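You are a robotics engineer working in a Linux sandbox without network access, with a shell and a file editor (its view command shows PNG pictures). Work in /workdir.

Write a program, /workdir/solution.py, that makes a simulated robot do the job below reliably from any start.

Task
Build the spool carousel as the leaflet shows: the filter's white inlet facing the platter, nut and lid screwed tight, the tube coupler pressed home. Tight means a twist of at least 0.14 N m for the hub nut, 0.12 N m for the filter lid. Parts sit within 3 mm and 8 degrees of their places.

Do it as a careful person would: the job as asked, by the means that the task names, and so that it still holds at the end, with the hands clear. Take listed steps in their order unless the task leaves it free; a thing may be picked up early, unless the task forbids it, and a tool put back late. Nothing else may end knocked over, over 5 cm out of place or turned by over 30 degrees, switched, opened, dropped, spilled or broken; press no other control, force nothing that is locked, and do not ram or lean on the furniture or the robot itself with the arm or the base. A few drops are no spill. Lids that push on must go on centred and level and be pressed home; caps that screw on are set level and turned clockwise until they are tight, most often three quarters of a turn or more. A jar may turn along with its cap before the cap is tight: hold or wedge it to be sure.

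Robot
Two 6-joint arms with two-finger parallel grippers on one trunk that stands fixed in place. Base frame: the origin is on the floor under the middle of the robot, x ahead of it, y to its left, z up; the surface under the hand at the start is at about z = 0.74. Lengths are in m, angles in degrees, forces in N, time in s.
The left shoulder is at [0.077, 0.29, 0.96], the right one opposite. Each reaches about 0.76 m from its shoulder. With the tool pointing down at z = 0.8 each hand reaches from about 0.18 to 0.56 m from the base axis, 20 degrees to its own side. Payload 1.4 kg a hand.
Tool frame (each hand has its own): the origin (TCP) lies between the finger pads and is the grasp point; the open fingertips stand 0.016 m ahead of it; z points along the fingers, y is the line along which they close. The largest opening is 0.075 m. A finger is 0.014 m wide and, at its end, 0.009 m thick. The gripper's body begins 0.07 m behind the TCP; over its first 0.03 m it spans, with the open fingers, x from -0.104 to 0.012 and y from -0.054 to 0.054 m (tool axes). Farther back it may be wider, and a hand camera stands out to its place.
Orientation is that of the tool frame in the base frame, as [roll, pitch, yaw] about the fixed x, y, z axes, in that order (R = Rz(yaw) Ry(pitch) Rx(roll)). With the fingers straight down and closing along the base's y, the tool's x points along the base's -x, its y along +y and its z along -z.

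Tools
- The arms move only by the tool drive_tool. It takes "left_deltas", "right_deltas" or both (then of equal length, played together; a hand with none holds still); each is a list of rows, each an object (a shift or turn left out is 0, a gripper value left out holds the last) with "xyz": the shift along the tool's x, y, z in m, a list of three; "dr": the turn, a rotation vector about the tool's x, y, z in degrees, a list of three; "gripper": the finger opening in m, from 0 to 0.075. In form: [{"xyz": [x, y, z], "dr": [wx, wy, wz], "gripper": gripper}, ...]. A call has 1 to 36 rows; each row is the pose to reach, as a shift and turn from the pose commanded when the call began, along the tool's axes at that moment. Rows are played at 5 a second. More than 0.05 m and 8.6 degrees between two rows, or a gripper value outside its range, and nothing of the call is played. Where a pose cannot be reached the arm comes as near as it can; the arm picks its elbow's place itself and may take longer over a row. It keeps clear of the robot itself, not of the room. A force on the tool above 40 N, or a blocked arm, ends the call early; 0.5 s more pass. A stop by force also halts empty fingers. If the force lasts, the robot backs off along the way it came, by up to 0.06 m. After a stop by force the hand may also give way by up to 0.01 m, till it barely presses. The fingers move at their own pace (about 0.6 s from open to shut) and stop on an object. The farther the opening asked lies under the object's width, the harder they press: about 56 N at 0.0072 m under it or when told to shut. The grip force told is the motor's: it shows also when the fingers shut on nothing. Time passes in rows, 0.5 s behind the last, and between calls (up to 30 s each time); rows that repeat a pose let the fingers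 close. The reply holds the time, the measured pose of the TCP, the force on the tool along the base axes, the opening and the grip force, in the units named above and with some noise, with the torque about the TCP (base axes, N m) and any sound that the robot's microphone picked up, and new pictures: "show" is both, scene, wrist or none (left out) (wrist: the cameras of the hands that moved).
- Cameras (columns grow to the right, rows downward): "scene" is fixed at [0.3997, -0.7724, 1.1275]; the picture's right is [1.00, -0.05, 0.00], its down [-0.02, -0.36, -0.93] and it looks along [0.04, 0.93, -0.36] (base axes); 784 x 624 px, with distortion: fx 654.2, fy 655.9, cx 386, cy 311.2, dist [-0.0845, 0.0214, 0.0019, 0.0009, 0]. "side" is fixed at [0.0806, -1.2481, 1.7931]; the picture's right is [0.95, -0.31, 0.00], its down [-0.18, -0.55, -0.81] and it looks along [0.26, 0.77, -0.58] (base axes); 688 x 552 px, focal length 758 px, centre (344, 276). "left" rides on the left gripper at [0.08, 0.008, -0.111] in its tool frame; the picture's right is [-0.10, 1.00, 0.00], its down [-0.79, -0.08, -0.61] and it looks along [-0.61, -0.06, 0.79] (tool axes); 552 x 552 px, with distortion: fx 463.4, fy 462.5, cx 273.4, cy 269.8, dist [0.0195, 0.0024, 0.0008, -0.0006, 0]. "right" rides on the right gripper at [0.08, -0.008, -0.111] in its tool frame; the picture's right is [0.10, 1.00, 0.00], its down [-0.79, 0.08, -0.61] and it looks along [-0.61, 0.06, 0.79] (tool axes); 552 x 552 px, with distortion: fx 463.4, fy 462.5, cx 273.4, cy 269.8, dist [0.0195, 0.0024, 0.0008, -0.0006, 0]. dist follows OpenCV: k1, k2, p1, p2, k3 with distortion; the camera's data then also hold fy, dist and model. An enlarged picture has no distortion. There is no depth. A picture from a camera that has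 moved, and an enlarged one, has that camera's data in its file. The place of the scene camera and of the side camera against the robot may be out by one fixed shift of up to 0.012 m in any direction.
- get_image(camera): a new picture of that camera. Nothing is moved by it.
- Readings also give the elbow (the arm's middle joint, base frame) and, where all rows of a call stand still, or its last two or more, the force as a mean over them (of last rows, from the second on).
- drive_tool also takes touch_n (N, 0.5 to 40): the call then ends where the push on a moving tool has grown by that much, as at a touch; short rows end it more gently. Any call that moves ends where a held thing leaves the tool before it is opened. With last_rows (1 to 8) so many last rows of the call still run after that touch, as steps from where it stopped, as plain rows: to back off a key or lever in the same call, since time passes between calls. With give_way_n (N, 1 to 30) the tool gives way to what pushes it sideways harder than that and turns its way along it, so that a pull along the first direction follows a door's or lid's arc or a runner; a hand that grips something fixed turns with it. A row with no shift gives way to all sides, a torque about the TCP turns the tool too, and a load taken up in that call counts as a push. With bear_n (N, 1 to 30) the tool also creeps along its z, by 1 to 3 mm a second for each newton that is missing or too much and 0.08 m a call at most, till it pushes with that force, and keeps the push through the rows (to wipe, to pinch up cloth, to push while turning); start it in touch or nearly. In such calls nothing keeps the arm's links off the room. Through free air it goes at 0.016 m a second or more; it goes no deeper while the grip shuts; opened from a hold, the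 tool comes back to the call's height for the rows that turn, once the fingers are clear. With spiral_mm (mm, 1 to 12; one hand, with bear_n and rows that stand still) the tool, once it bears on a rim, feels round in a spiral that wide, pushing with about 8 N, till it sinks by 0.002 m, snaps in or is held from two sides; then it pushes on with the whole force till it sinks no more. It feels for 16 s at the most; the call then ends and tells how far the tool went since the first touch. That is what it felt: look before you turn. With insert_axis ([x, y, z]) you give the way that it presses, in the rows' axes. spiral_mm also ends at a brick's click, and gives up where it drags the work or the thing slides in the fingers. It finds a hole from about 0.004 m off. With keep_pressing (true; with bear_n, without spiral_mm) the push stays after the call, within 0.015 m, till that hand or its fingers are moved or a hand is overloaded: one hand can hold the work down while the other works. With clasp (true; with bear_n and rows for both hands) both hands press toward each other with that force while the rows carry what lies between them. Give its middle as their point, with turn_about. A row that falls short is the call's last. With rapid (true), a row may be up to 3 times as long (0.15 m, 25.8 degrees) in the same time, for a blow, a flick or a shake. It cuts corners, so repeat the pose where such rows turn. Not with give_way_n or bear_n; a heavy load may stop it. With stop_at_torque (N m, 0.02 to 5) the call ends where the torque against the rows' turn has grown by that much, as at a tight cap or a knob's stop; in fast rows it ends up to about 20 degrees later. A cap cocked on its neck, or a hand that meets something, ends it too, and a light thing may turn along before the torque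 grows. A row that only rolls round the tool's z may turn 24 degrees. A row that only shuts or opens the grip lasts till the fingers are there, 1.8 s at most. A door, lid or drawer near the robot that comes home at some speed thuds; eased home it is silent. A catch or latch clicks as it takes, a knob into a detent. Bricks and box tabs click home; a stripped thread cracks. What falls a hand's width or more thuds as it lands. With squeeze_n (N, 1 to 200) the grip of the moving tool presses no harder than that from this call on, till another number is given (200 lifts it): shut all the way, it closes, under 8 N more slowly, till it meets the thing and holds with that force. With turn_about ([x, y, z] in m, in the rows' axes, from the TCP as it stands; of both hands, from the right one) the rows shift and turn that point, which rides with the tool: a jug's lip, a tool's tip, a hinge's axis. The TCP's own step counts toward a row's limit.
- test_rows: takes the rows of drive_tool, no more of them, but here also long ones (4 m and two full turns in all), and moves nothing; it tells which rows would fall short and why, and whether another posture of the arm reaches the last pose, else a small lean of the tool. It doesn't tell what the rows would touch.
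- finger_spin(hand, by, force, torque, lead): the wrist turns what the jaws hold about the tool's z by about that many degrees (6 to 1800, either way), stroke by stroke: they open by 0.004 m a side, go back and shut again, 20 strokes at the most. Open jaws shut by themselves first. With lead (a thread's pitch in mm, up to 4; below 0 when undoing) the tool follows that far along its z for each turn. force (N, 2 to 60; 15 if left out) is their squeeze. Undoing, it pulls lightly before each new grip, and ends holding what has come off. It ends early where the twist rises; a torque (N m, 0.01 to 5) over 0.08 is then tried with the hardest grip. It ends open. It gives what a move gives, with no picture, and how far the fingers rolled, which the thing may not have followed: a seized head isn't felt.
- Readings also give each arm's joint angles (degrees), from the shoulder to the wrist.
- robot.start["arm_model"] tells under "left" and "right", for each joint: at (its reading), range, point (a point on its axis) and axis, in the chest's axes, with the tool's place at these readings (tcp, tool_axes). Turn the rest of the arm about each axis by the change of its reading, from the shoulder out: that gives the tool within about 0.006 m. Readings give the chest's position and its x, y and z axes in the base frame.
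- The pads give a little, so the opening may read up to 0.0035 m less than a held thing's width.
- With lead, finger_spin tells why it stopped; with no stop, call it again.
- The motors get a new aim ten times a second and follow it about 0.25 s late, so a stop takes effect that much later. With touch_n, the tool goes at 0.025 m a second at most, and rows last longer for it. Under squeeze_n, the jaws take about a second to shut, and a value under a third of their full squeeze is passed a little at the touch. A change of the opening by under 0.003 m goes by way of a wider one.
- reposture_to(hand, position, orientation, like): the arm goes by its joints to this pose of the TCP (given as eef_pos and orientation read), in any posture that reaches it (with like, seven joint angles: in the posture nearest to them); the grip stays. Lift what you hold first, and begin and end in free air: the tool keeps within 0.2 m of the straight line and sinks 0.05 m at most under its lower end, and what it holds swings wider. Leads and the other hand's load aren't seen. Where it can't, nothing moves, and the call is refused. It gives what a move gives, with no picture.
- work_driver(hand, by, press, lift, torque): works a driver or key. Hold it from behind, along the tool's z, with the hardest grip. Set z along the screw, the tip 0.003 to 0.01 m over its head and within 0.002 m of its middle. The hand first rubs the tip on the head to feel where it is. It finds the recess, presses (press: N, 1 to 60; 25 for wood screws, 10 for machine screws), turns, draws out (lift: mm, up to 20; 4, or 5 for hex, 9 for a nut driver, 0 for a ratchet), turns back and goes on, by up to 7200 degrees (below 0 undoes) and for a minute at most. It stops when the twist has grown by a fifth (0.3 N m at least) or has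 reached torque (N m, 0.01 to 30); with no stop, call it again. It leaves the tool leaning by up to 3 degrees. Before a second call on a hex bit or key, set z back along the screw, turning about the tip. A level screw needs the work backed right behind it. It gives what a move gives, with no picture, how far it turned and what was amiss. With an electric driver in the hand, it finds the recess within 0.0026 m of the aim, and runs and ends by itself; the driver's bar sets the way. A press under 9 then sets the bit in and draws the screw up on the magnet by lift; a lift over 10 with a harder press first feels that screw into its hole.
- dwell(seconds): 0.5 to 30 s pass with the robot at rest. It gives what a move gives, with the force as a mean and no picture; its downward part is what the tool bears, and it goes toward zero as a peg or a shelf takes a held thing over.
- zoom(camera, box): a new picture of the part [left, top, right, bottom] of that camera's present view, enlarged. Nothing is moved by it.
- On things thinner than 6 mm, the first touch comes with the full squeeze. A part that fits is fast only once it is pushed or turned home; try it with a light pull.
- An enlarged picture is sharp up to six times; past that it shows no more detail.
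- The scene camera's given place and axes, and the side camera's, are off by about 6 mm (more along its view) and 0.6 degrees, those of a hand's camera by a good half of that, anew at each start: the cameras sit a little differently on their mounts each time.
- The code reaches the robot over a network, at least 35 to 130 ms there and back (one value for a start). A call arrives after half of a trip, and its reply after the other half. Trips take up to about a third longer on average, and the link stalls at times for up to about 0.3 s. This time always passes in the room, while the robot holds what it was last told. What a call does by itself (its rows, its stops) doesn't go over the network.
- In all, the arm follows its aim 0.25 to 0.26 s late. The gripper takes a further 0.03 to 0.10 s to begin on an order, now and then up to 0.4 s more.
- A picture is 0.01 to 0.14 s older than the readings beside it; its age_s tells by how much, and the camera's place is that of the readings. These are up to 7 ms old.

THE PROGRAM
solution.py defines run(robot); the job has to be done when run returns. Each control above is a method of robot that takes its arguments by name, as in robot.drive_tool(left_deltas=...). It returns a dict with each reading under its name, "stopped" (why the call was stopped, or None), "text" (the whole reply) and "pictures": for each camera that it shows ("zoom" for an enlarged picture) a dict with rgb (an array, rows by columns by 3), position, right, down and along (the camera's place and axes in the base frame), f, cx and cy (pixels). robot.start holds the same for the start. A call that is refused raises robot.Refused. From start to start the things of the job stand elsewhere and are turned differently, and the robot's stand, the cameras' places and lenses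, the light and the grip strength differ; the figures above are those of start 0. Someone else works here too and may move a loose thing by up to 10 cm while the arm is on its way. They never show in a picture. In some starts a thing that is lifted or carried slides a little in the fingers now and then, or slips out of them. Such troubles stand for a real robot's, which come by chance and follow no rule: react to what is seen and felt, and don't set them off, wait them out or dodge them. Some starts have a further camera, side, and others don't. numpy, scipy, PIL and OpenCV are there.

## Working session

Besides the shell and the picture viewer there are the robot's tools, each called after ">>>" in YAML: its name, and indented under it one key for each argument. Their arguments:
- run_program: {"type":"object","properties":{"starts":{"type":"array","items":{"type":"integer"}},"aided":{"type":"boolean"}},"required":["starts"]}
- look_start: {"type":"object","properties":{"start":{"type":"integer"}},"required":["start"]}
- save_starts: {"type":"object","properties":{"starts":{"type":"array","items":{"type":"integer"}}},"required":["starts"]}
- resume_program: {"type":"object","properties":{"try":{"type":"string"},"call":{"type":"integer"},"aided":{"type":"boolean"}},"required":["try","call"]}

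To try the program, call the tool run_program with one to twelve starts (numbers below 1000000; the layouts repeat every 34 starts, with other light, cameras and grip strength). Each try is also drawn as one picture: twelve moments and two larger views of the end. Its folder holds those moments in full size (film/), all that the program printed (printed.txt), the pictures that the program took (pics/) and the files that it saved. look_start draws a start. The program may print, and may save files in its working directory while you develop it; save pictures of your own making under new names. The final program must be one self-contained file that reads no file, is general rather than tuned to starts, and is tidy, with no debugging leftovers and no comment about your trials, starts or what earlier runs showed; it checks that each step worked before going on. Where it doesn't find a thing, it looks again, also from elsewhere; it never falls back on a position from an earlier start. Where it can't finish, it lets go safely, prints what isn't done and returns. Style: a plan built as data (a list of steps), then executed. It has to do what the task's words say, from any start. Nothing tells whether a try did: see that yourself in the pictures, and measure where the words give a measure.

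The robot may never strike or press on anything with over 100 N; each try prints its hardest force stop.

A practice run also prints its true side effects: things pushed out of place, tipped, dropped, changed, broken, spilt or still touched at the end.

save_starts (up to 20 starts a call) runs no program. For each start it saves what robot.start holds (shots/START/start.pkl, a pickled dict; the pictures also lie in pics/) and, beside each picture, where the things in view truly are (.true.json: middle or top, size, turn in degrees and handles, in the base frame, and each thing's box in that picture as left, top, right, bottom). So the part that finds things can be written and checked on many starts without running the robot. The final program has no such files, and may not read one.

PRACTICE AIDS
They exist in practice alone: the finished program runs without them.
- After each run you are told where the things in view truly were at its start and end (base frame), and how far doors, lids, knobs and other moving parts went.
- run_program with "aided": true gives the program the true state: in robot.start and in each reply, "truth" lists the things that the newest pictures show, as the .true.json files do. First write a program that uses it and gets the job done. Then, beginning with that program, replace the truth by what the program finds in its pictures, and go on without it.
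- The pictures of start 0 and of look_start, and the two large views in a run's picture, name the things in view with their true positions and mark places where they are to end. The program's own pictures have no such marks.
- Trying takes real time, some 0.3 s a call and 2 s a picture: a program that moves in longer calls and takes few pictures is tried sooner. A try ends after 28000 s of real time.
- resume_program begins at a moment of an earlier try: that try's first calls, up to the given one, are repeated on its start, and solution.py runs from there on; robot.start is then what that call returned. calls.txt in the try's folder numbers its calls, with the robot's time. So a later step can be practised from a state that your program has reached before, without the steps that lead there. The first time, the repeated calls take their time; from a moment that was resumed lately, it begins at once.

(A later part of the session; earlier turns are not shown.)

```bash
cd /workdir && cat src/a_geometry.py src/b_solids.py src/c_parts.py
```

```text
"""Builds the spool carousel with two soft arms that are guided by their hand cameras.

The arms first calibrate themselves on the carousel's base plate and survey the table. Then the
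steps of PLAN are carried out in order: each part is found, picked up, measured in the fingers,
lined up with its place, put there and checked in a fresh picture.

Lengths are in metres and angles in radians unless a name or a docstring says otherwise.
"""
from collections import Counter
from contextlib import suppress
from dataclasses import dataclass, replace
from itertools import combinations, product

import cv2
import numpy as np
from scipy.optimize import least_squares
from scipy.spatial import ConvexHull
from scipy.spatial.transform import Rotation

MM = 1e-3
DEG = np.pi / 180
TABLE = 0.74
UP = np.array([0.0, 0.0, 1.0])


class Trouble(Exception):
    """Something did not go as it should; the step may be tried again."""


# ---------------------------------------------------------------------------------------------
# Poses
# ---------------------------------------------------------------------------------------------

def rot(vector):
    """Rotation matrix of a rotation vector."""
    return cv2.Rodrigues(np.array(vector, float))[0]


def rotvec(R):
    return Rotation.from_matrix(R[:3, :3]).as_rotvec()


def pose(R=None, p=(0, 0, 0)):
    T = np.eye(4)
    if R is not None:
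        T[:3, :3] = R
    T[:3, 3] = p
    return T


def inv(T):
    return pose(T[:3, :3].T, -T[:3, :3].T @ T[:3, 3])


def apply(T, points):
    return np.asarray(points, float) @ T[:3, :3].T + T[:3, 3]


def unit(v):
    return v / (np.sqrt(np.einsum('...i,...i', v, v))[..., None] + 1e-12)


def spin(angle):
    return pose(rot(UP * angle))


def shifted(T, shift):
    return pose(T[:3, :3], T[:3, 3] + shift)


def raised(T, height):
    return shifted(T, UP * height)


def nudged(T, step):
    """T shifted by step[:3] and turned about its own origin by step[3:], both along outer axes."""
    return pose(rot(step[3:]) @ T[:3, :3], T[:3, 3] + step[:3])


def difference(T, origin):
    """The step that nudges `origin` into T."""
    return np.r_[T[:3, 3] - origin[:3, 3], rotvec(T[:3, :3] @ origin[:3, :3].T)]


def heading(T):
    return np.arctan2(T[1, 0] - T[0, 1], T[0, 0] + T[1, 1])


def bearing(vector):
    return np.arctan2(vector[1], vector[0])


def wrap(angle, period=2 * np.pi):
    return (angle + period / 2) % period - period / 2


def angle_between(a, b):
    return np.arccos(np.clip(unit(a) @ unit(b), -1, 1))


def swing(a, b):
    """The smallest rotation that turns direction a into direction b."""
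    return rot(unit(np.cross(a, b)) * angle_between(a, b))


def apart(A, B):
    """Distance between two poses, seen from above."""
    return np.linalg.norm(A[:2, 3] - B[:2, 3])


def tool_pose(point, yaw, pitch):
    """Fingers down, closing level; a positive pitch points them towards `yaw`, away from the camera."""
    return pose(rot(UP * yaw) @ rot([0, -pitch, 0]) @ np.diag([-1.0, 1.0, -1.0]), point)


# ---------------------------------------------------------------------------------------------
# Kinematics
# ---------------------------------------------------------------------------------------------

LIMITS = np.array([[-148, 173], [-88, 118], [2, 175], [-88, 88], [2, 178], [-118, 118]]) * DEG


class Chain:
    """The six joints of one arm; `side` is 1 for the left arm and -1 for the right one.

    `stand` and `hand` are the steps by which the shoulder and the hand sit off their nominal places.
    """

    def __init__(self, side, stand=(0.0,) * 6, hand=(0.0,) * 6):
        self.side = side
        self.shoulder = np.array([0.06, 0.3 * side, 0.96])
        self.stand = nudged(pose(p=self.shoulder), stand) @ pose(p=-self.shoulder)
        self.hand = nudged(np.eye(4), hand)
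        self.points = self.shoulder + np.array([
            [0, 0, -0.0409], [0.02, 0, 0], [0.02, 0, 0.264], [-0.04, 0, 0.509],
            [-0.0795, 0, 0.583], [-0.04, -0.0353 * side, 0.583]])
        self.axes = np.array([[0, 0, -side], [0, 1, 0], [0, 1, 0], [0, 1, 0], [-side, 0, 0], [0, 1, 0]], float)
        self.tool = pose([[1, 0, 0], [0, 0, -side], [0, side, 0]], self.shoulder + [0.004, -0.1663 * side, 0.583])

    def frames(self, q):
        """The tool's pose, and a point and the direction of each joint's axis."""
        T, points, axes = self.stand, [], []
        for point, axis, angle in zip(self.points, self.axes, q):
            points.append(apply(T, point))
            axes.append(T[:3, :3] @ axis)
            R = rot(axis * angle)
            T = T @ pose(R, point - R @ point)
        return T @ self.tool @ self.hand, np.array(points), np.array(axes)

    def forward(self, q):
        return self.frames(q)[0]

    def jacobian(self, q, point):
        _, points, axes = self.frames(q)
        return np.r_[np.cross(axes, point - points).T, axes.T]

    def gravity(self, q):
        """Rough torque of the arm's own weight on each joint."""
        T, points, axes = self.frames(q)
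        centres = np.array([points[0], (points[1] + points[2]) / 2, (points[2] + points[3]) / 2,
                            points[4], points[5], apply(T, [-0.044, 0, -0.08])])
        weights = np.outer([0, 1.4, 1.0, 0.45, 0.35, 0.7], -9.81 * UP)
        return np.array([axes[j] @ np.cross(centres[j:] - points[j], weights[j:]).sum(0) for j in range(6)])

    def inverse(self, T):
        """Joint angles for one tool pose or for an array of them; NaN where it is out of reach."""
        T = inv(self.stand) @ T @ inv(self.hand)
        R = T[..., :3, :3]
        wrist = T[..., :3, 3] - R @ [0.044, 0, 0.1663] - self.shoulder
        azimuth = np.arctan2(wrist[..., 1], wrist[..., 0])
        c, s = np.cos(azimuth)[..., None], np.sin(azimuth)[..., None]
        out, across, up = c * R[..., 0, :] + s * R[..., 1, :], c * R[..., 1, :] - s * R[..., 0, :], R[..., 2, :]
        q5 = np.arccos(np.clip(-self.side * across[..., 2], -1, 1))
        slope = np.arctan2(out[..., 2], up[..., 2])
        u = np.hypot(wrist[..., 0], wrist[..., 1]) - 0.02 - 0.074 * np.sin(slope)
        w = wrist[..., 2] - 0.074 * np.cos(slope)
        upper, fore, crank = 0.264, np.hypot(0.06, 0.245), np.arctan2(0.06, 0.245)
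        cosine = (u * u + w * w - upper ** 2 - fore ** 2) / (2 * upper * fore)
        bend = np.arccos(np.where(abs(cosine) <= 1, cosine, np.nan))
        q2 = np.arctan2(u, w) - np.arctan2(fore * np.sin(bend), upper + fore * np.cos(bend))
        x_out = np.cos(slope) * out[..., 0] - np.sin(slope) * up[..., 0]
        x_up = np.sin(slope) * out[..., 0] + np.cos(slope) * up[..., 0]
        q6 = np.arctan2(-self.side * np.sin(q5) * across[..., 0] - np.cos(q5) * x_up, x_out)
        return np.stack([-self.side * azimuth, q2, bend + crank, wrap(slope - q2 - bend - crank), q5, q6], -1)

    @staticmethod
    def room(q):
        """How far the joints are from their limits and from a straight elbow."""
        margin = np.minimum(q - LIMITS[:, 0], LIMITS[:, 1] - q).min(-1)
        return np.nan_to_num(np.minimum(margin, q[..., 2] - 24 * DEG), nan=-1.0)


# ---------------------------------------------------------------------------------------------
# Solids. They are given in mm. Each tells its edges as seen from an eye (points, directions and
# weights), a sample of its surface, and which rays it blocks.
# ---------------------------------------------------------------------------------------------

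def seen_edges(points, tangents, normals_a, normals_b, eye):
    """Keeps the edges that face the eye; outlines count in full, creases the less the flatter."""
    front_a, front_b = (((eye - points) * n).sum(1) > 0 for n in (normals_a, normals_b))
    crease = np.where((normals_a * normals_b).sum(1) < 0.4, 0.4, 0.0)
    weights = np.where(front_a != front_b, 1.0, crease * front_a)
    keep = weights > 0
    return points[keep], tangents[keep], weights[keep]


def polar(radius, angle, height):
    return np.stack(np.broadcast_arrays(radius * np.cos(angle), radius * np.sin(angle), height), -1)


class Turned:
    """A body of revolution. Its (radius, height) profile runs out along the bottom and back on top."""

    GRID, STATIONS = 0.1 * MM, np.linspace(0.02, 0.98, 24)

    def __init__(self, colour, profile, frame=None, lobes=(0, 0.0)):
        self.colour, self.frame = colour, np.eye(4) if frame is None else frame
        self.profile = np.array(profile, float) * MM
        self.lobes, self.notch = lobes[0], lobes[1] * MM
        self.steps = np.roll(self.profile, -1, 0) - self.profile
        self.normals = unit(self.steps[:, ::-1] * [1, -1])
        self.radius, self.low, self.high = self.profile[:, 0].max(), self.profile[:, 1].min(), self.profile[:, 1].max()
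        cells = np.round((self.profile - [0, self.low]) / self.GRID).astype(np.int32)
        section = cv2.fillPoly(np.zeros(cells.max(0)[::-1] + 3, np.uint8), [cells + [0, 1]], 1)
        self.section = cv2.erode(section, np.ones((3, 3), np.uint8)) > 0
        self.rims = [np.vstack(c) for c in zip(*(self.rim(i) for i, p in enumerate(self.profile) if p[0] > 0))]

    def cut(self, radius, angle):
        """How deep the notches between the lobes go."""
        return (radius > self.radius - 2 * MM) * self.notch * (1 - abs(np.cos(self.lobes * angle / 2)))

    def rim(self, i):
        radius, height = self.profile[i]
        count = 4 * self.lobes if self.cut(radius, 0.1) else int(np.clip(radius / MM * 4, 16, 90))
        angle = (np.arange(count) + 0.5) * 2 * np.pi / count
        points, ahead = (polar(radius - self.cut(radius, a), a, height) for a in (angle, angle + 1e-3))
        facing = np.arctan2(*(ahead - points).T[1::-1]) - np.pi / 2
        return (points, unit(ahead - points), *(polar(n[0], facing, n[1]) for n in self.normals[[i - 1, i]]))

    def edges(self, eye):
        found = [seen_edges(*self.rims, eye)]
        for start, step, normal in zip(self.profile, self.steps, self.normals):
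            if normal[0] > 0.5 and step[1] > 2.5 * MM and not self.lobes:
                touch = (start[0] + step[0] * (eye[2] - start[1]) / step[1]) / (np.hypot(*eye[:2]) + 1e-9)
                count = int(np.clip(step[1] / (1.5 * MM), 3, 16))
                radius, height = (start + np.outer((np.arange(count) + 0.5) / count, step)).T
                for side in (-1, 1) if abs(touch) < 1 else ():
                    points = polar(radius, np.arctan2(eye[1], eye[0]) + side * np.arccos(touch), height)
                    found.append((points, np.tile(unit(points[1] - points[0]), (count, 1)), np.ones(count)))
        return [np.concatenate(c) for c in zip(*found)]

    def surface(self, count, rng):
        areas = np.linalg.norm(self.steps, axis=1) * (self.profile[:, 0] + self.steps[:, 0] / 2) * 2 * np.pi
        i, angle = rng.choice(len(areas), count, p=areas / areas.sum()), rng.uniform(0, 2 * np.pi, count)
        radius, height = (self.profile[i] + self.steps[i] * rng.uniform(0.15, 0.85, (count, 1))).T
        return (polar(radius - self.cut(radius, angle), angle, height),
                polar(self.normals[i, 0], angle, self.normals[i, 1]), areas.sum())

    def corners(self):
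        return self.rims[0]

    def blocks(self, starts, eye):
        rays = unit(eye - starts) + 1e-9
        slab = np.sort(([self.low, self.high] - starts[:, 2:]) / rays[:, 2:], 1)
        flat = (rays[:, :2] ** 2).sum(1)
        middle = -(starts[:, :2] * rays[:, :2]).sum(1) / flat
        half = np.sqrt(np.maximum(middle ** 2 - ((starts[:, :2] ** 2).sum(1) - self.radius ** 2) / flat, 0))
        enter = np.maximum(np.maximum(slab[:, 0], middle - half), 0.5 * MM)
        leave = np.minimum(slab[:, 1], middle + half)
        hit = leave > enter
        along = enter[hit, None] + (leave - enter)[hit, None] * self.STATIONS
        x, y, z = starts[hit].T[..., None] + along * rays[hit].T[..., None]
        radius = np.sqrt(x * x + y * y)
        radius += self.cut(radius, np.arctan2(y, x)) if self.lobes else 0
        column = np.minimum(np.round(radius / self.GRID).astype(int), self.section.shape[1] - 1)
        hit[hit] = self.section[np.round((z - self.low) / self.GRID).astype(int) + 1, column].any(1)
        return hit


class Ball(Turned):
    """A sphere that rests on its origin."""

    def __init__(self, colour, radius):
        angle = np.linspace(0, np.pi, 13)
        super().__init__(colour, np.c_[radius * np.sin(angle).round(6), radius * (1 - np.cos(angle))])

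    def edges(self, eye):
        sight = eye - UP * self.radius
        near = self.radius / np.linalg.norm(sight)
        angle, R = np.arange(40) * 2 * np.pi / 40, swing(UP, sight)
        points = polar(np.sqrt(1 - near ** 2), angle, near) @ R.T * self.radius + UP * self.radius
        return points, polar(1.0, angle + np.pi / 2, 0.0) @ R.T, np.ones(40)


class Convex:
    """The convex hull of some points."""

    def __init__(self, colour, points, frame=None):
        self.colour, self.frame = colour, np.eye(4) if frame is None else frame
        self.points = np.array(points, float) * MM
        hull = ConvexHull(self.points)
        self.faces, self.normals = self.points[hull.simplices], hull.equations[:, :3]
        self.planes = np.unique(hull.equations.round(6), axis=0)
        found = []
        for i, k in np.ndindex(hull.neighbors.shape):
            j = hull.neighbors[i, k]
            a, b = np.delete(self.faces[i], k, 0)
            length = np.linalg.norm(b - a)
            if i < j and self.normals[i] @ self.normals[j] < 0.9999 and length > 2.5 * MM:
                count = int(np.clip(length / (2 * MM), 3, 30))
                found.append([a + np.outer((np.arange(count) + 1) / (count + 1), b - a)]
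                             + [np.tile(v, (count, 1)) for v in (unit(b - a), self.normals[i], self.normals[j])])
        self.rims = [np.vstack(c) for c in zip(*found)]

    def edges(self, eye):
        return seen_edges(*self.rims, eye)

    def surface(self, count, rng):
        a, b, c = self.faces.transpose(1, 0, 2)
        areas = np.linalg.norm(np.cross(b - a, c - a), axis=1) / 2
        i = rng.choice(len(areas), count, p=areas / areas.sum())
        return (self.faces[i] * rng.dirichlet([2, 2, 2], count)[..., None]).sum(1), self.normals[i], areas.sum()

    def corners(self):
        return self.points

    def blocks(self, starts, eye):
        rate = unit(eye - starts) @ self.planes[:, :3].T + 1e-12
        cross = -(starts @ self.planes[:, :3].T + self.planes[:, 3] + 0.1 * MM) / rate
        return np.where(rate < 0, cross, 0.5 * MM).max(1) < np.where(rate > 0, cross, np.inf).min(1)


def tube(colour, inner, outer, low, high, frame=None):
    return Turned(colour, [(inner, low), (outer, low), (outer, high), (inner, high)], frame)


def disc(colour, inner, outer, height, chamfer, lobes=(0, 0.0)):
    rim = [(outer - chamfer, 0), (outer, chamfer), (outer, height - chamfer), (outer - chamfer, height)]
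    return Turned(colour, [(inner, 0), *rim, (inner, height)], lobes=lobes)


def block(colour, xs, ys, zs, frame=None):
    return Convex(colour, [(x, y, z) for x in xs for y in ys for z in zs], frame)


def plate(colour, xs, ys, zs, chamfer):
    levels = ((zs[0], chamfer), (zs[0] + chamfer, 0), (zs[1] - chamfer, 0), (zs[1], chamfer))
    return Convex(colour, [(x - np.sign(x) * inset, y - np.sign(y) * inset, z) for x in xs for y in ys for z, inset in levels])


def prism(colour, sides, levels):
    """A regular prism; `levels` lists (half width across the flats, height)."""
    angle = (np.arange(sides) + 0.5) * 2 * np.pi / sides
    return Convex(colour, np.vstack([polar(w / np.cos(np.pi / sides), angle, float(z)) for w, z in levels]))


class Shape:
    """Several solids in one frame. `period` is the turn about z after which it looks the same (0: any)."""

    def __init__(self, solids, period=0.0):
        self.solids, self.period = solids, period
        rng = np.random.default_rng(0)
        samples = [s.surface(400, rng) for s in solids]
        self.area = sum(area for _, _, area in samples)
        kept = [(apply(s.frame, p[:n]), normals[:n] @ s.frame[:3, :3].T, np.full(n, s.colour))
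                for s, (p, normals, area) in zip(solids, samples) for n in [int(400 * area / self.area)]]
        self.dots, self.normals, self.colours = (np.concatenate(c) for c in zip(*kept))
        corners = [apply(s.frame, s.corners()) for s in solids]
        self.corners, self.inverses = np.vstack(corners), [inv(s.frame) for s in solids]
        self.centres = np.array([(c.min(0) + c.max(0)) / 2 for c in corners])
        self.sizes = np.array([np.linalg.norm(c - m, axis=1).max() + 0.1 * MM for c, m in zip(corners, self.centres)])
        self.radius, self.height = np.hypot(*self.corners.T[:2]).max(), self.corners[:, 2].max()
        self.middle, self.size = UP * self.height / 2, np.hypot(self.radius, self.height / 2)

    def blocks(self, points, eye):
        rays, centres = unit(points - eye), self.centres - eye
        near = (centres ** 2).sum(1)[:, None] - (centres @ rays.T) ** 2 < self.sizes[:, None] ** 2
        hit = np.zeros(len(points), bool)
        for i in np.flatnonzero(near.any(1)):
            test, into = near[i] & ~hit, self.inverses[i]
            hit[test] = self.solids[i].blocks(apply(into, points[test]), apply(into, eye))
        return hit

    def edges(self, eye):
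        found = []
        for solid, into in zip(self.solids, self.inverses):
            points, tangents, weights = solid.edges(apply(into, eye))
            found.append((apply(solid.frame, points), tangents @ solid.frame[:3, :3].T, weights))
        points, tangents, weights = (np.concatenate(c) for c in zip(*found))
        free = ~self.blocks(points, eye)
        return points[free], tangents[free], weights[free]

    def skin(self, eye):
        """The surface samples that the eye sees, and their colours; steel has none of its own."""
        facing = ((unit(eye - self.dots) * self.normals).sum(1) > 0.2) & (self.colours != 'steel')
        seen = facing & ~self.blocks(self.dots, eye)
        return self.dots[seen], self.colours[seen]


# ---------------------------------------------------------------------------------------------
# The kit. Each part has its origin in the middle of its underside; the base has it under the axle.
# ---------------------------------------------------------------------------------------------

def at(x=0.0, y=0.0, z=0.0, turn=0.0):
    """A pose given in mm and degrees."""
    return pose(rot(UP * turn * DEG), np.array([x, y, z]) * MM)


def make_base():
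    wall = [(x, side * x, z) for x, z in ((6.2, 6), (10.2, 6), (10.2, 26), (7.2, 26), (6.2, 25)) for side in (-1, 1)]
    return Shape([plate('dark', (-71.9, 139.9), (-71.9, 71.9), (1.8, 6), 0.8), tube('steel', 36, 48, 6, 6.05),
                  Turned('steel', [(0, 6), (3.87, 6), (3.87, 65.6), (2.9, 67), (0, 67)])]
                 + [Convex('orange', wall, at(120, turn=a)) for a in range(0, 360, 90)], 2 * np.pi)


def make_cage():
    solids = [tube('yellow', 4.4, 12, 0, 17.2)]
    for turn in range(0, 360, 60):
        pocket = at(turn=turn) @ at(42)
        solids += [tube('yellow', 9.95, 13.5, 0, 6.1, pocket), block('yellow', (11, 29.5), (-3, 3), (0, 4.5), at(turn=turn)),
                   block('yellow', (12.5, 29.5), (-3, 3), (0, 4.5), pocket @ at(turn=120))]
    return Shape(solids, 60 * DEG)


def make_housing():
    cup = [(0, 14.6), (15.4, 14.6), (16, 15.2), (16, 32.2), (13.45, 32.2), (13.45, 37.8), (10.55, 37.8), (10.55, 18), (0, 18)]
    inlet = [(0, 15.5), (4, 15.5), (4, 21.2), (4.9, 24.2), (0, 24.2)]
    return Shape([prism('orange', 4, [(10.2, 0), (10.2, 14.6)]), Turned('orange', cup),
                  Turned('pale', inlet, pose(rot([0, -np.pi / 2, 0]), UP * 24.3 * MM))], 2 * np.pi)


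def make_tray():
    pin = [(0, 6), (6.5, 6), (6.5, 16), (3.5, 16), (3.5, 21), (0, 21)]
    return Shape([block('pale', (-140, 140), (-50, 50), (2, 6)), block('pale', (-10, 10), (-10, 10), (6, 18), at(0, 27.5)),
                  tube('pale', 3.2, 6.8, 6, 15, at(55, 27.5))]
                 + [Turned('pale', pin, at(x, 27.5)) for x in (-115, -60)]
                 + [tube('pale', 6.5, 9.5, 6, 9, at(x, -27.3)) for x in range(-115, 116, 46)], 2 * np.pi)


def make_leaflet():
    """The leaning sheet, known by the teal disc in its lower corner."""
    sheet = pose(rot([0, -61.7 * DEG, 0]), np.array([-21.7, 0, 3.4]) * MM)
    return Shape([block('pale', (0, 297), (-85, 334), (-3, 0), sheet), block('dark', (11, 79.7), (-65.3, 34.9), (0, 0.05), sheet),
                  tube('teal', 12, 29.5, 0.05, 0.1, sheet @ at(45.8))], 2 * np.pi)


SHAPES = {
    'base': make_base(), 'cage': make_cage(), 'housing': make_housing(), 'tray': make_tray(), 'leaflet': make_leaflet(),
    'ball': Shape([Ball('steel', 9.5)]),
    'platter': Shape([disc('teal', 4.6, 65, 4, 0.8), tube('dark', 52, 60, 4, 4.3),
                      Turned('teal', [(4.6, 4), (17, 4), (17, 25.3), (16.3, 26), (11.4, 26), (11.4, 19), (4.6, 19)])]),
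    'adapter': Shape([Turned('pale', [(17.45, 0), (25.75, 0), (25.75, 11.7), (21.65, 21.8), (17.45, 21.8)])]),
    'bearing': Shape([disc('steel', 4.05, 11, 7, 0.55), tube('red', 6, 9.42, 7, 7.03)]),
    'washer': Shape([disc('yellow', 4.6, 9.95, 2, 0.45)]),
    'nut': Shape([disc('green', 4.4, 14.2, 12, 0.3, lobes=(10, 1.75))], 36 * DEG),
    'post': Shape([prism('blue', 4, [(5, 0), (6.03, 1), (6.03, 79), (5, 80)])], 90 * DEG),
    'felt': Shape([disc('pink', 0, 10, 19.2, 0.95)]),
    'lid': Shape([disc('dark', 3.2, 17.6, 12.7, 0.45, lobes=(18, 0.88))], 20 * DEG),
    'coupler': Shape([Turned('yellow', [(0, 0), (2, 0), (2.95, 1.2), (2.95, 6), (0, 6)]), prism('yellow', 6, [(6, 6), (6, 17)]),
                      tube('blue', 0, 5.03, 17, 20), tube('pale', 0, 2, 20, 46)], 60 * DEG),
}
TRAY_SEATS = {'bearing': at(-115, 27.5, 16), 'washer': at(-60, 27.5, 16), 'post': at(0, 27.5, 6)}


def lying(radius, roll=0.0):
    """The pose of a part that has fallen on its side."""
    return at(z=radius) @ pose(rot([0, np.pi / 2, 0])) @ at(turn=roll)


@dataclass(frozen=True)
class Spot:
    """How a grey part shows from above: a disc, at some height, that is brighter (sign 1) or darker than a ring."""
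    height: float
    disc: float
    ring: float
    sign: int
    least: float


@dataclass(frozen=True)
class Kind:
    """How to find and hold a part.

    cue: the colour or the Spot that gives it away; rests: the poses in which it may lie;
    width and tips: where the fingers take it, as its width and their ends' height in mm;
    sides: the yaws, in degrees, from which the hand may take it.
    """
    cue: object
    rests: tuple = (at(),)
    width: float = 0.0
    tips: float = 0.0
    sides: tuple = tuple(range(0, 360, 10))


KINDS = {
    'leaflet': Kind('teal'),
    'platter': Kind('teal', width=34, tips=10),
    'cage': Kind('yellow', width=24, tips=8),
    'post': Kind('blue', (at(z=6), lying(6)), width=12, tips=58, sides=(0, 90, 180, 270)),
    'bearing': Kind('red', (at(z=16), at()), width=22, tips=3.2),
    'washer': Kind('yellow', (at(z=16), at()), width=20, tips=-4),
    'tray': Kind('pale'),
    'housing': Kind('orange', (at(), lying(16, 90), lying(16, 0), lying(16, -90)), width=32, tips=16,
                    sides=tuple(yaw % 360 for side in (0, 180) for yaw in range(side - 40, side + 41, 10))),
    'nut': Kind('green', width=27.5, tips=3),
    'felt': Kind('pink', (at(), lying(10)), width=20, tips=10),
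    'coupler': Kind('blue', (at(), lying(6)), width=12, tips=9.5, sides=tuple(range(30, 360, 60))),
    'adapter': Kind(Spot(22, 13, 19.5, -1, 10), width=51.5, tips=3),
    'lid': Kind(Spot(8, 14, 27, -1, 20), width=35, tips=3),
    'ball': Kind(Spot(13, 2.5, 8, 1, 12), width=19, tips=4.5),
}
```

```bash
cd /workdir && cat src/d_vision.py src/e_arm.py
```

```text
# ---------------------------------------------------------------------------------------------
# Pictures
# ---------------------------------------------------------------------------------------------

GREY = 170
HUES = {'red': (350, 372), 'orange': (12, 33), 'yellow': (33, 62), 'green': (85, 145),
        'teal': (150, 190), 'blue': (198, 238), 'pink': (315, 350)}


class View:
    """A picture, its lens, the camera's pose, and the (shape, pose) pairs that hide things in it."""

    def __init__(self, picture, place=None, blockers=(), white=(1, 1, 1)):
        self.rgb, self.blockers = np.asarray(picture['rgb']), list(blockers)
        self.focus = np.array([picture['f'], picture.get('fy', picture['f'])], float)
        self.centre = np.array([picture['cx'], picture['cy']], float)
        self.matrix = np.r_[np.c_[np.diag(self.focus), self.centre], [UP]]
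        self.lens = np.array(picture.get('dist', np.zeros(5)), float)
        u, _, v = np.linalg.svd(np.array([picture['right'], picture['down'], picture['along']]).T)
        self.told = pose(u @ v, picture['position'])
        self.place = self.told if place is None else place
        self.image = 22 * np.sqrt(cv2.GaussianBlur((self.rgb / np.array(white)).astype(np.float32), (0, 0), 0.6))
        self.size = np.array(self.rgb.shape[1::-1])
        self.cache = {}

    @property
    def balanced(self):
        return np.square(self.image / 22)

    @property
    def enlarged(self):
        return self.focus[0] > 1.2 * self.size[0]

    @property
    def eye(self):
        return self.place[:3, 3]

    def project(self, points):
        local = (points - self.eye) @ self.place[:3, :3]
        x, y = (local[..., k] / np.maximum(local[..., 2], 1e-3) for k in (0, 1))
        k1, k2, p1, p2, k3 = self.lens
        r2 = np.minimum(x * x + y * y, 2.0)
        gain = 1 + r2 * (k1 + r2 * (k2 + r2 * k3))
        bent = [x * gain + 2 * p1 * x * y + p2 * (r2 + 2 * x * x), y * gain + p1 * (r2 + 2 * y * y) + 2 * p2 * x * y]
        return np.stack(bent, -1) * self.focus + self.centre

    def ray(self, pixel):
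        x, y = cv2.undistortPoints(np.array([[pixel]], float), self.matrix, self.lens)[0, 0]
        return self.place[:3, :3] @ [x, y, 1]

    def on_level(self, pixel, height):
        ray = self.ray(pixel)
        return self.eye + ray * (height - self.eye[2]) / min(ray[2], -1e-3)

    def pixel_size(self, point):
        return max((point - self.eye) @ self.place[:3, 2], 0.01) / self.focus[0]

    def shows(self, points, others=(), border=3):
        """Which points lie in the picture and are not hidden."""
        pixels = self.project(points)
        seen = ((pixels > border) & (pixels < self.size - 1 - border)).all(1)
        for shape, T in self.blockers + list(others):
            if seen.any():
                seen[seen] = ~shape.blocks((points[seen] - T[:3, 3]) @ T[:3, :3], (self.eye - T[:3, 3]) @ T[:3, :3])
        return seen

    def mask(self, colour):
        """The pixels of a colour; 'dark' and 'pale' are the greys below and above the table's."""
        if not self.cache:
            hue, saturation, value = cv2.split(cv2.cvtColor(self.balanced, cv2.COLOR_RGB2HSV))
            grey = (saturation < 0.36) | (value < 30)
            level = max(np.percentile(value[grey], 75), 0.7 * GREY) if grey.any() else GREY
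            coloured = (saturation > 0.3) & (value > 30)
            self.cache = {name: ((hue - low) % 360 < high - low) & coloured for name, (low, high) in HUES.items()}
            self.cache.update(dark=(grey & (value < 0.62 * level)), pale=grey & (value > 0.4 * level), steel=grey,
                              table=grey & (value > 0.62 * level), vivid=(saturation > 0.5) & (value > 70))
        return self.cache[colour]

    def share(self, colour, points, others=()):
        """The share of those points that the picture shows which have some colour."""
        u, v = self.project(points[self.shows(points, others)]).round().astype(int).T
        return self.mask(colour)[v, u].sum() / (len(u) + 1)

    def sample(self, image, pixels):
        pixels = pixels.astype(np.float32)
        return cv2.remap(image, pixels[..., 0], pixels[..., 1], cv2.INTER_LINEAR, borderMode=cv2.BORDER_REPLICATE)

    def steps(self, pixels, normals, reach):
        """Offsets and strengths of the three sharpest steps along each normal."""
        along = np.arange(-reach - 1, reach + 1.01, 0.5)
        line = pixels[:, None] + normals[:, None] * along[:, None]
        aside = normals[:, None, ::-1] * [1.5, -1.5]
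        profile = sum(self.sample(self.image, line + k * aside) for k in (-1, 0, 1)) / 3
        slope = np.linalg.norm(profile[:, 2:] - profile[:, :-2], axis=2) / 3 ** 0.5
        before, here, after = slope[:, :-2], slope[:, 1:-1], slope[:, 2:]
        peaks = np.where((here > before) & (here >= after), here, 0)
        offsets = along[2:-2] + 0.25 * (before - after) / np.minimum(before - 2 * here + after, -1e-6)
        best = np.argsort(-peaks, 1)[:, :3]
        return np.take_along_axis(offsets, best, 1), np.take_along_axis(peaks, best, 1)


def outline(view, shape, T, others=()):
    """The visible edges of a shape, in its own frame."""
    points, tangents, weights = shape.edges(apply(inv(T), view.eye))
    seen = view.shows(apply(T, points), others)
    return points[seen], tangents[seen], weights[seen]


def edge_pixels(view, T, points, tangents):
    pixels = view.project(apply(T, points))
    return pixels, unit(view.project(apply(T, points + 1e-4 * tangents)) - pixels)[:, ::-1] * [1, -1]


def colour_share(view, shape, T, others=()):
    """The share of a shape's visible surface that has the right colour in the picture."""
    dots, colours = shape.skin(apply(inv(T), view.eye))
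    dots = apply(T, dots)
    seen = view.shows(dots, others)
    (u, v), colours = view.project(dots[seen]).round().astype(int).T, colours[seen]
    return sum(view.mask(c)[v, u][colours == c].sum() for c in set(colours)) / (len(u) + 1)


def slides(view, shape, T, reach, others=(), count=1):
    """Slides a shape level by up to `reach`. Gives the (pose, score) of the places where its edges fit best."""
    points, tangents, weights = outline(view, shape, T, others)
    if len(points) < 12:
        return [(T, 0.0)]
    middle = apply(T, shape.middle)
    size = view.pixel_size(middle)
    cell, blur, faint = (max(reach / 25, 0.3 * MM), 0.6, 8) if view.enlarged else (max(reach / 14, 0.5 * MM), 0.8, 25)
    shrink = int(max(1, round(min(cell, shape.radius / 8) / size)))
    span = int(np.clip(reach / size / shrink, 2, 40))
    if ('slopes', shrink) not in view.cache:
        view.mask('dark')
        small = cv2.resize(view.image, None, fx=1 / shrink, fy=1 / shrink, interpolation=cv2.INTER_AREA)
        dx, dy = (cv2.Sobel(cv2.GaussianBlur(small, (0, 0), blur), -1, *d) / 8 for d in ((1, 0), (0, 1)))
        turned = np.stack([(dx * dx - dy * dy).mean(2), (2 * dx * dy).mean(2)])
        view.cache['slopes', shrink] = np.pad(turned / (np.hypot(*turned) + faint), ((0, 0), (40, 42), (40, 42)))
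    slopes = view.cache['slopes', shrink]
    every = 1 + len(points) // 200
    pixels, normals = edge_pixels(view, T, points[::every], tangents[::every])
    cells = ((pixels + 0.5) / shrink).astype(int) + 40 - span
    windows = np.lib.stride_tricks.sliding_window_view(slopes, (2 * span + 1,) * 2, (1, 2))[:, cells[:, 1], cells[:, 0]]
    doubled = np.stack([normals[:, 0] ** 2 - normals[:, 1] ** 2, 2 * normals.prod(1)]) * weights[::every]
    scores = np.einsum('cn,cnij->ij', doubled, windows) / (weights[::every].sum() + 6)
    peaks, found = np.argwhere(scores == cv2.dilate(scores, np.ones((3, 3), np.uint8))), []
    for row, column in peaks[np.argsort(-scores[tuple(peaks.T)])[:count]]:
        ray = view.ray(view.project(middle) + (np.array([column, row]) - span) * shrink)
        level = ray[2] < -0.3 * np.linalg.norm(ray)
        depth = (middle[2] - view.eye[2]) / ray[2] if level else size * view.focus[0]
        found.append((shifted(T, view.eye + ray * depth - middle), scores[row, column]))
    return found


def slide(view, shape, T, reach, others=()):
    return slides(view, shape, T, reach, others)[0]


@dataclass
class Fit:
    """A pose found in pictures, with the information behind it and the share of its edges that were found."""
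    pose: np.ndarray
    info: np.ndarray
    share: float
    seen: float


def fit_edges(views, shape, T, spread, start=2 * MM, others=(), prior=None):
    """Fits a shape's edges to pictures. `spread` is how far the pose may lie from `prior` (T if left out)."""
    prior = T if prior is None else prior
    stiffness = np.diag(1.0 / np.square(spread)) if np.ndim(spread) == 1 else np.linalg.inv(spread)
    for turn, scale in enumerate((1, 0.7, 0.5, 0.35, 0.2, 0.1, 0.05, 0, 0)):
        if turn % 3 == 0:
            outlines = [outline(view, shape, T, others) for view in views]
        info, pull, found, seen = np.zeros((6, 6)), np.zeros(6), 0.0, 0.0
        for view, (points, tangents, weights) in zip(views, outlines):
            if len(points) < 6:
                continue
            size = view.pixel_size(apply(T, shape.middle))
            width = max(start * scale / size, 0.9, 0.2 * MM / size)
            pixels, normals = edge_pixels(view, T, points, tangents)
            offsets, strengths = view.steps(pixels, normals, np.ceil(2 * width))
            merit = np.where(strengths > 2, np.minimum(strengths, 15), 0) * np.exp(-0.5 * (offsets / width) ** 2)
            best = np.arange(len(points)), merit.argmax(1)
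            miss, trust = offsets[best], np.clip((strengths[best] - 2) / 5, 0, 1)
            world = apply(T, points)
            local = apply(inv(view.place), world)
            across = np.c_[normals, -(normals * local[:, :2]).sum(1) / local[:, 2]] * view.focus[0] / local[:, 2:]
            across = across @ view.place[:3, :3].T
            J = np.c_[across, np.cross(world - T[:3, 3], across)]
            weight = weights * trust / (1 + (miss / (0.45 * width)) ** 2) ** 2 * min(1, 50 / weights.sum())
            weight = weight / (0.35 * width) ** 2
            info += J.T @ (J * weight[:, None])
            pull += J.T @ (weight * miss)
            found += (weights * trust * (abs(miss) < 0.8 * width)).sum()
            seen += weights.sum()
        T = nudged(T, np.linalg.solve(info + stiffness, pull + stiffness @ difference(prior, T)))
    return Fit(T, info, found / (seen + 1e-9), seen)


def best_fit(view, shape, tried, spread, others=(), prior=None):
    """Fits a shape from the most promising of some (pose, score) pairs."""
    fits = []
    for T, _ in sorted(tried, key=lambda pair: -pair[1])[:4]:
        fits.append(fit_edges([view], shape, T, spread, 1.5 * MM, others, prior))
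        if fits[-1].share > 0.8:
            break
    return max(fits, key=lambda fit: fit.share)


# ---------------------------------------------------------------------------------------------
# The hand and the arm
# ---------------------------------------------------------------------------------------------

WIDE_OPEN = 0.075
SHELF = Shape([block('dark', (-100, 161), (-445, 445), (810, 863))])


class Hand:
    """The gripper at some opening: the outline of its fingers, and what it hides from its camera."""

    OUTLINES = ([(6.04, 2.62, 16), (6.12, 7.34, -11.05), (6.33, 20.92, -44)],
                [(5.5, 0, 16), (-4.86, 0, 16), (-17.55, 0.05, 2.18), (-47.5, 2.08, -31)])
    PIECES = ([(x, y, z) for xs, ys, z in (((-5.5, 6.5), (-0.5, 3.6), 17), ((-31, 6.7), (-0.5, 8.2), -11))
               for x in xs for y in ys],
              [(x, y, z) for xs, ys, z in (((-31, 6.7), (-0.5, 8.2), -10), ((-100, 7), (2, 31), -62))
               for x in xs for y in ys])
    BODY = block('dark', (-110, 13), (-80, 80), (-120, -56))
    middle = np.zeros(3)

    def __init__(self, opening):
        self.half = opening / 2 / MM
        fingers = [Convex('dark', finger) for piece in self.PIECES for finger in self.pair(piece)]
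        self.blocks = Shape([self.BODY] + fingers).blocks

    def pair(self, points):
        return [(np.array(points) + [0, self.half, 0]) * [1, side, 1] for side in (-1, 1)]

    def edges(self, eye):
        lines = [(a * MM, b * MM) for o in self.OUTLINES for line in self.pair(o) for a, b in zip(line, line[1:])]
        points = np.vstack([a + np.outer(np.linspace(0.15, 0.85, 12), b - a) for a, b in lines])
        return points, np.repeat([unit(b - a) for a, b in lines], 12, 0), np.ones(len(points))


class Friction:
    """Learns how far each joint trails its command: a bias and a dead band, both growing with the load."""

    SCATTER = np.diag([(0.5 * MM) ** 2] * 3 + [(0.17 * DEG) ** 2] * 3)
    DRIFT = np.diag(np.r_[[0.005, 0.02, 0.02, 0.01, 0.005, 0.005], np.zeros(18)] * DEG) ** 2

    def __init__(self):
        self.values = DEG * np.ravel([[0, 0, -0.1, 0.03, 0, 0], [0] * 6, [0.26, 0.3, 0.3, 0.36, 0.38, 0.33], [0, 0.05, 0.06, 0.1, 0.1, 0]])
        self.doubt = np.diag(DEG * np.ravel([[0.03, 0.15, 0.2, 0.1, 0.03, 0.03], [0, 0.02, 0.02, 0.15, 0.15, 0],
                                             [0.07] * 6, [0, 0.015, 0.02, 0.05, 0.05, 0]])) ** 2

    @staticmethod
    def terms(way, load):
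        return np.hstack([np.diag(term) for term in (np.ones(6), load, way, way * abs(load))])

    def lead(self, way, load):
        """What must be added to the commands of joints that go `way` (1 or -1) or are to stand (0)."""
        return self.terms(way, load) @ self.values

    def learn(self, way, load, trail, jacobian):
        moved, terms, spread = way != 0, self.terms(way, load), np.linalg.pinv(jacobian)
        noise = (spread @ self.SCATTER @ spread.T + np.eye(6) * (0.07 * DEG) ** 2)[np.ix_(moved, moved)]
        terms, miss = terms[moved], (trail - terms @ self.values)[moved]
        self.doubt = self.doubt + self.DRIFT
        weight = np.linalg.inv(terms @ self.doubt @ terms.T + noise)
        if miss @ weight @ miss < 30:
            gain = self.doubt @ terms.T @ weight
            self.values, self.doubt = self.values + gain @ miss, self.doubt - gain @ terms @ self.doubt


class Arm:
    """One arm. The poses it takes and gives are true ones; its calibration relates them to the motors'."""

    STIFFNESS = np.array([80.0, 80.0, 80.0, 10.0, 10.0, 10.0])
    NEGLIGIBLE = np.array([0.05, 0.03, 0.03, 0.06, 0.12, 0.3]) * DEG
    # Rows: joint offsets, flex per N m of weight, play, the shoulder's step and the hand's step.
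    UNITS = np.array([[DEG] * 6] * 3 + [[MM] * 3 + [DEG] * 3] * 2)
    USUAL = UNITS * [[0] * 6, [0, 0.04, 0.06, 0.45, 0.35, 0], [0.13, 0, 0, 0.02, 0.05, 0.05], [0] * 6, [0] * 6]
    SPREAD = UNITS * [[2.5] * 6, [0.001, 0.04, 0.06, 0.15, 0.15, 0.001], [0.05, 0.02, 0.03, 0.02, 0.03, 0.03],
                      [5, 5, 5, 1, 1, 0.001], [1, 1, 1.5, 0.15, 0.15, 0.1]]

    def __init__(self, robot, name, side):
        self.robot, self.name, self.chain = robot, name, Chain(side)
        self.mount, self.white = np.eye(4), np.ones(3)
        self.friction, self.slack = Friction(), np.zeros(6)
        self.q = None
        self.take(robot.start)
        self.adjust(self.USUAL)
        self.aim = self.chain.forward(self.q)
        self.lens = View(robot.start['pictures'][name])
        self.told_camera = inv(self.aim) @ self.lens.told

    # Readings and calibration

    def take(self, reply):
        self.reply = reply
        turn = Rotation.from_euler('xyz', self.reading('orientation'), degrees=True).as_matrix()
        q = self.chain.inverse(pose(turn, self.reading('eef_pos')))
        if np.isnan(q).any():
            q = self.reading('joint angles')[[0, 1, 3, 4, 5, 6]] * DEG
        if self.q is not None:
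            self.slack = np.clip(self.slack + (q - self.q) / (0.15 * DEG), -1, 1)
        self.q = q
        self.width = float(self.reading('grip_width'))

    def reading(self, name):
        return np.array(self.reply[f'{self.name}_{name}'], float)

    def adjust(self, errors):
        self.errors = errors
        self.offsets, self.flex, self.play = errors[:3]
        self.true = Chain(self.chain.side, *errors[3:])
        self.goal = self.pose

    def deviation(self, q, slack):
        return self.offsets + self.flex * self.chain.gravity(q) - self.play * slack

    @property
    def pose(self):
        return self.true.forward(self.q + self.deviation(self.q, self.slack))

    @property
    def camera(self):
        """The camera's pose in the tool's frame."""
        return self.mount @ self.told_camera

    def motors(self, T):
        """The motor angles that put the tool at a true pose, with the play in the middle."""
        q = self.true.inverse(T)
        if np.isnan(q).any():
            raise Trouble(f'the {self.name} arm cannot reach that far')
        return q - self.deviation(q - self.offsets, 0)

    def room(self, T):
        q = self.true.inverse(T)
        return np.minimum(Chain.room(q), Chain.room(q - self.offsets))

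    # Pictures

    def view(self, picture, q, slack, opening):
        tool = self.true.forward(q + self.deviation(q, slack))
        view = View(picture, blockers=[(Hand(opening), tool), (SHELF, np.eye(4))], white=self.white)
        view.place = tool @ self.mount @ inv(self.chain.forward(q)) @ view.told
        view.tool, view.source = tool, (picture, q, slack, opening)
        return view

    def look(self):
        """A fresh picture from the hand's camera."""
        reply = self.reply
        if self.name not in reply.get('pictures', {}):
            reply = self.robot.get_image(camera=self.name)
        self.reply = dict(self.reply, pictures={})
        return self.view(reply['pictures'][self.name], self.q, self.slack, self.width)

    def zoom(self, point, radius):
        """An enlarged picture of what lies within `radius` of a point."""
        self.lens.place = self.pose @ self.camera
        size = self.lens.size
        half = int(np.clip(radius / self.lens.pixel_size(point), size.min() / 8, size.min() / 2 - 1))
        u, v = np.clip(self.lens.project(point), half, size - half).astype(int).tolist()
        reply = self.robot.zoom(camera=self.name, box=[u - half, v - half, u + half, v + half])
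        return self.view(reply['pictures']['zoom'], self.q, self.slack, self.width)

    # Motion

    def drive(self, qs, grip=None, show=False, grip_row=0, **options):
        """Commands motor angles, one set a row; steps that are too long for a row are divided."""
        aims, last = [], self.aim
        for q in qs:
            step = difference(self.chain.forward(q), last)
            count = int(max(np.linalg.norm(step[:3]) / 0.048, np.linalg.norm(step[3:]) / (8.3 * DEG))) + 1
            aims += [nudged(last, step * (k + 1) / count) for k in range(count)]
            last = aims[-1]
        for first in range(0, len(aims), 36):
            batch = aims[first:first + 36]
            deltas = [inv(self.aim) @ aim for aim in batch]
            rows = [{'xyz': d[:3, 3].tolist(), 'dr': (rotvec(d) / DEG).tolist()} for d in deltas]
            if grip is not None:
                rows[-grip_row]['gripper'] = float(np.clip(grip, 0, WIDE_OPEN))
            if show and first + 36 >= len(aims):
                options['show'] = 'wrist'
            self.take(self.robot.drive_tool(**{self.name + '_deltas': rows}, **options))
            self.aim = batch[-1]
            why = self.reply['stopped'] or next((v for k, v in self.reply.items() if 'out of reach' in k), None)
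            if why:
                self.anchor()
                raise Trouble(f'the {self.name} arm was stopped: {why}')

    @property
    def command(self):
        return self.chain.inverse(self.aim)

    def anchor(self):
        """Sets the commanded pose outright, to where the arm is."""
        T = self.chain.forward(self.q)
        angles = Rotation.from_matrix(T[:3, :3]).as_euler('xyz', degrees=True)
        with suppress(self.robot.Refused):
            self.take(self.robot.reposture_to(hand=self.name, position=T[:3, 3].tolist(), orientation=angles.tolist()))
        self.aim, self.goal = T, self.pose

    def pushing(self, q, wrench):
        """What must be added to the motors' commands for the tool to exert a wrench."""
        return self.chain.jacobian(q, self.chain.forward(q)[:3, 3]).T @ wrench / self.STIFFNESS

    def follow(self, path, hold=0, grip=None, show=False, free=True, wrench=None, **options):
        """Moves through true poses, one a row. In free air it learns how far each joint trails."""
        way, travel, edge, rows = np.zeros(6), np.zeros(6), self.q - self.play * self.slack, []
        for T in path:
            q = self.motors(T)
            change = np.where(abs(q - edge) > self.NEGLIGIBLE, q - edge, 0)
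            travel = np.where(change * travel < 0, 0, travel) + change
            way, edge = np.sign(travel), edge + change
            rest = np.where(way == 0, self.q, edge + self.play * way)
            rows.append(rest + self.friction.lead(way, self.chain.gravity(q)) + (0 if wrench is None else self.pushing(q, wrench)))
        self.goal = path[-1]
        self.drive(rows + rows[-1:] * hold, grip, show, **options)
        if free and hold:
            way, jacobian = way * (abs(travel) > 0.35 * DEG), self.chain.jacobian(q, self.aim[:3, 3])
            self.friction.learn(way, self.chain.gravity(q), rows[-1] - self.q, jacobian)

    def glide(self, T, step=0.03, **options):
        """Moves straight to a pose, at most `step` a row, easing in and out."""
        self.follow(straight(self.goal, T, step), **options)

    def error(self, T, point=(0, 0, 0)):
        """How far a point that rides with the tool is from where it would be with the tool at T."""
        return apply(self.pose, point) - apply(T, point)

    def descend(self, T, tolerance, point=(0, 0, 0), step=0.01):
        """Comes down on a pose in free air; if it misses, it draws back a little and comes down again."""
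        self.glide(T, step, hold=1)
        back = 0.002 * UP - 0.005 * T[:3, 2]
        for _ in range(3):
            if np.linalg.norm(self.error(T, point) * [1, 1, 0.5]) > tolerance:
                self.follow([shifted(T, back * t) for t in (1, 1, 0.4, 0)], hold=1)

    def grip(self, opening, **options):
        """Eases the joints, so that the tool stays where it is, and then moves the fingers."""
        self.follow([self.pose], hold=1, grip=opening, free=False, grip_row=1, **options)


def eased(length):
    """Fractions of a way that is `length` rows long at full speed."""
    count = int(np.ceil(length * 1.3 + 0.5 * (length > 0.6))) or 1
    t = np.arange(1, count + 1) / count
    return 0.4 * t + 0.6 * t * t * (3 - 2 * t)


def straight(start, end, step):
    change = difference(end, start)
    length = max(np.linalg.norm(change[:3]) / step, np.linalg.norm(change[3:]) / (8 * DEG))
    return [nudged(start, change * t) for t in eased(length)]
```

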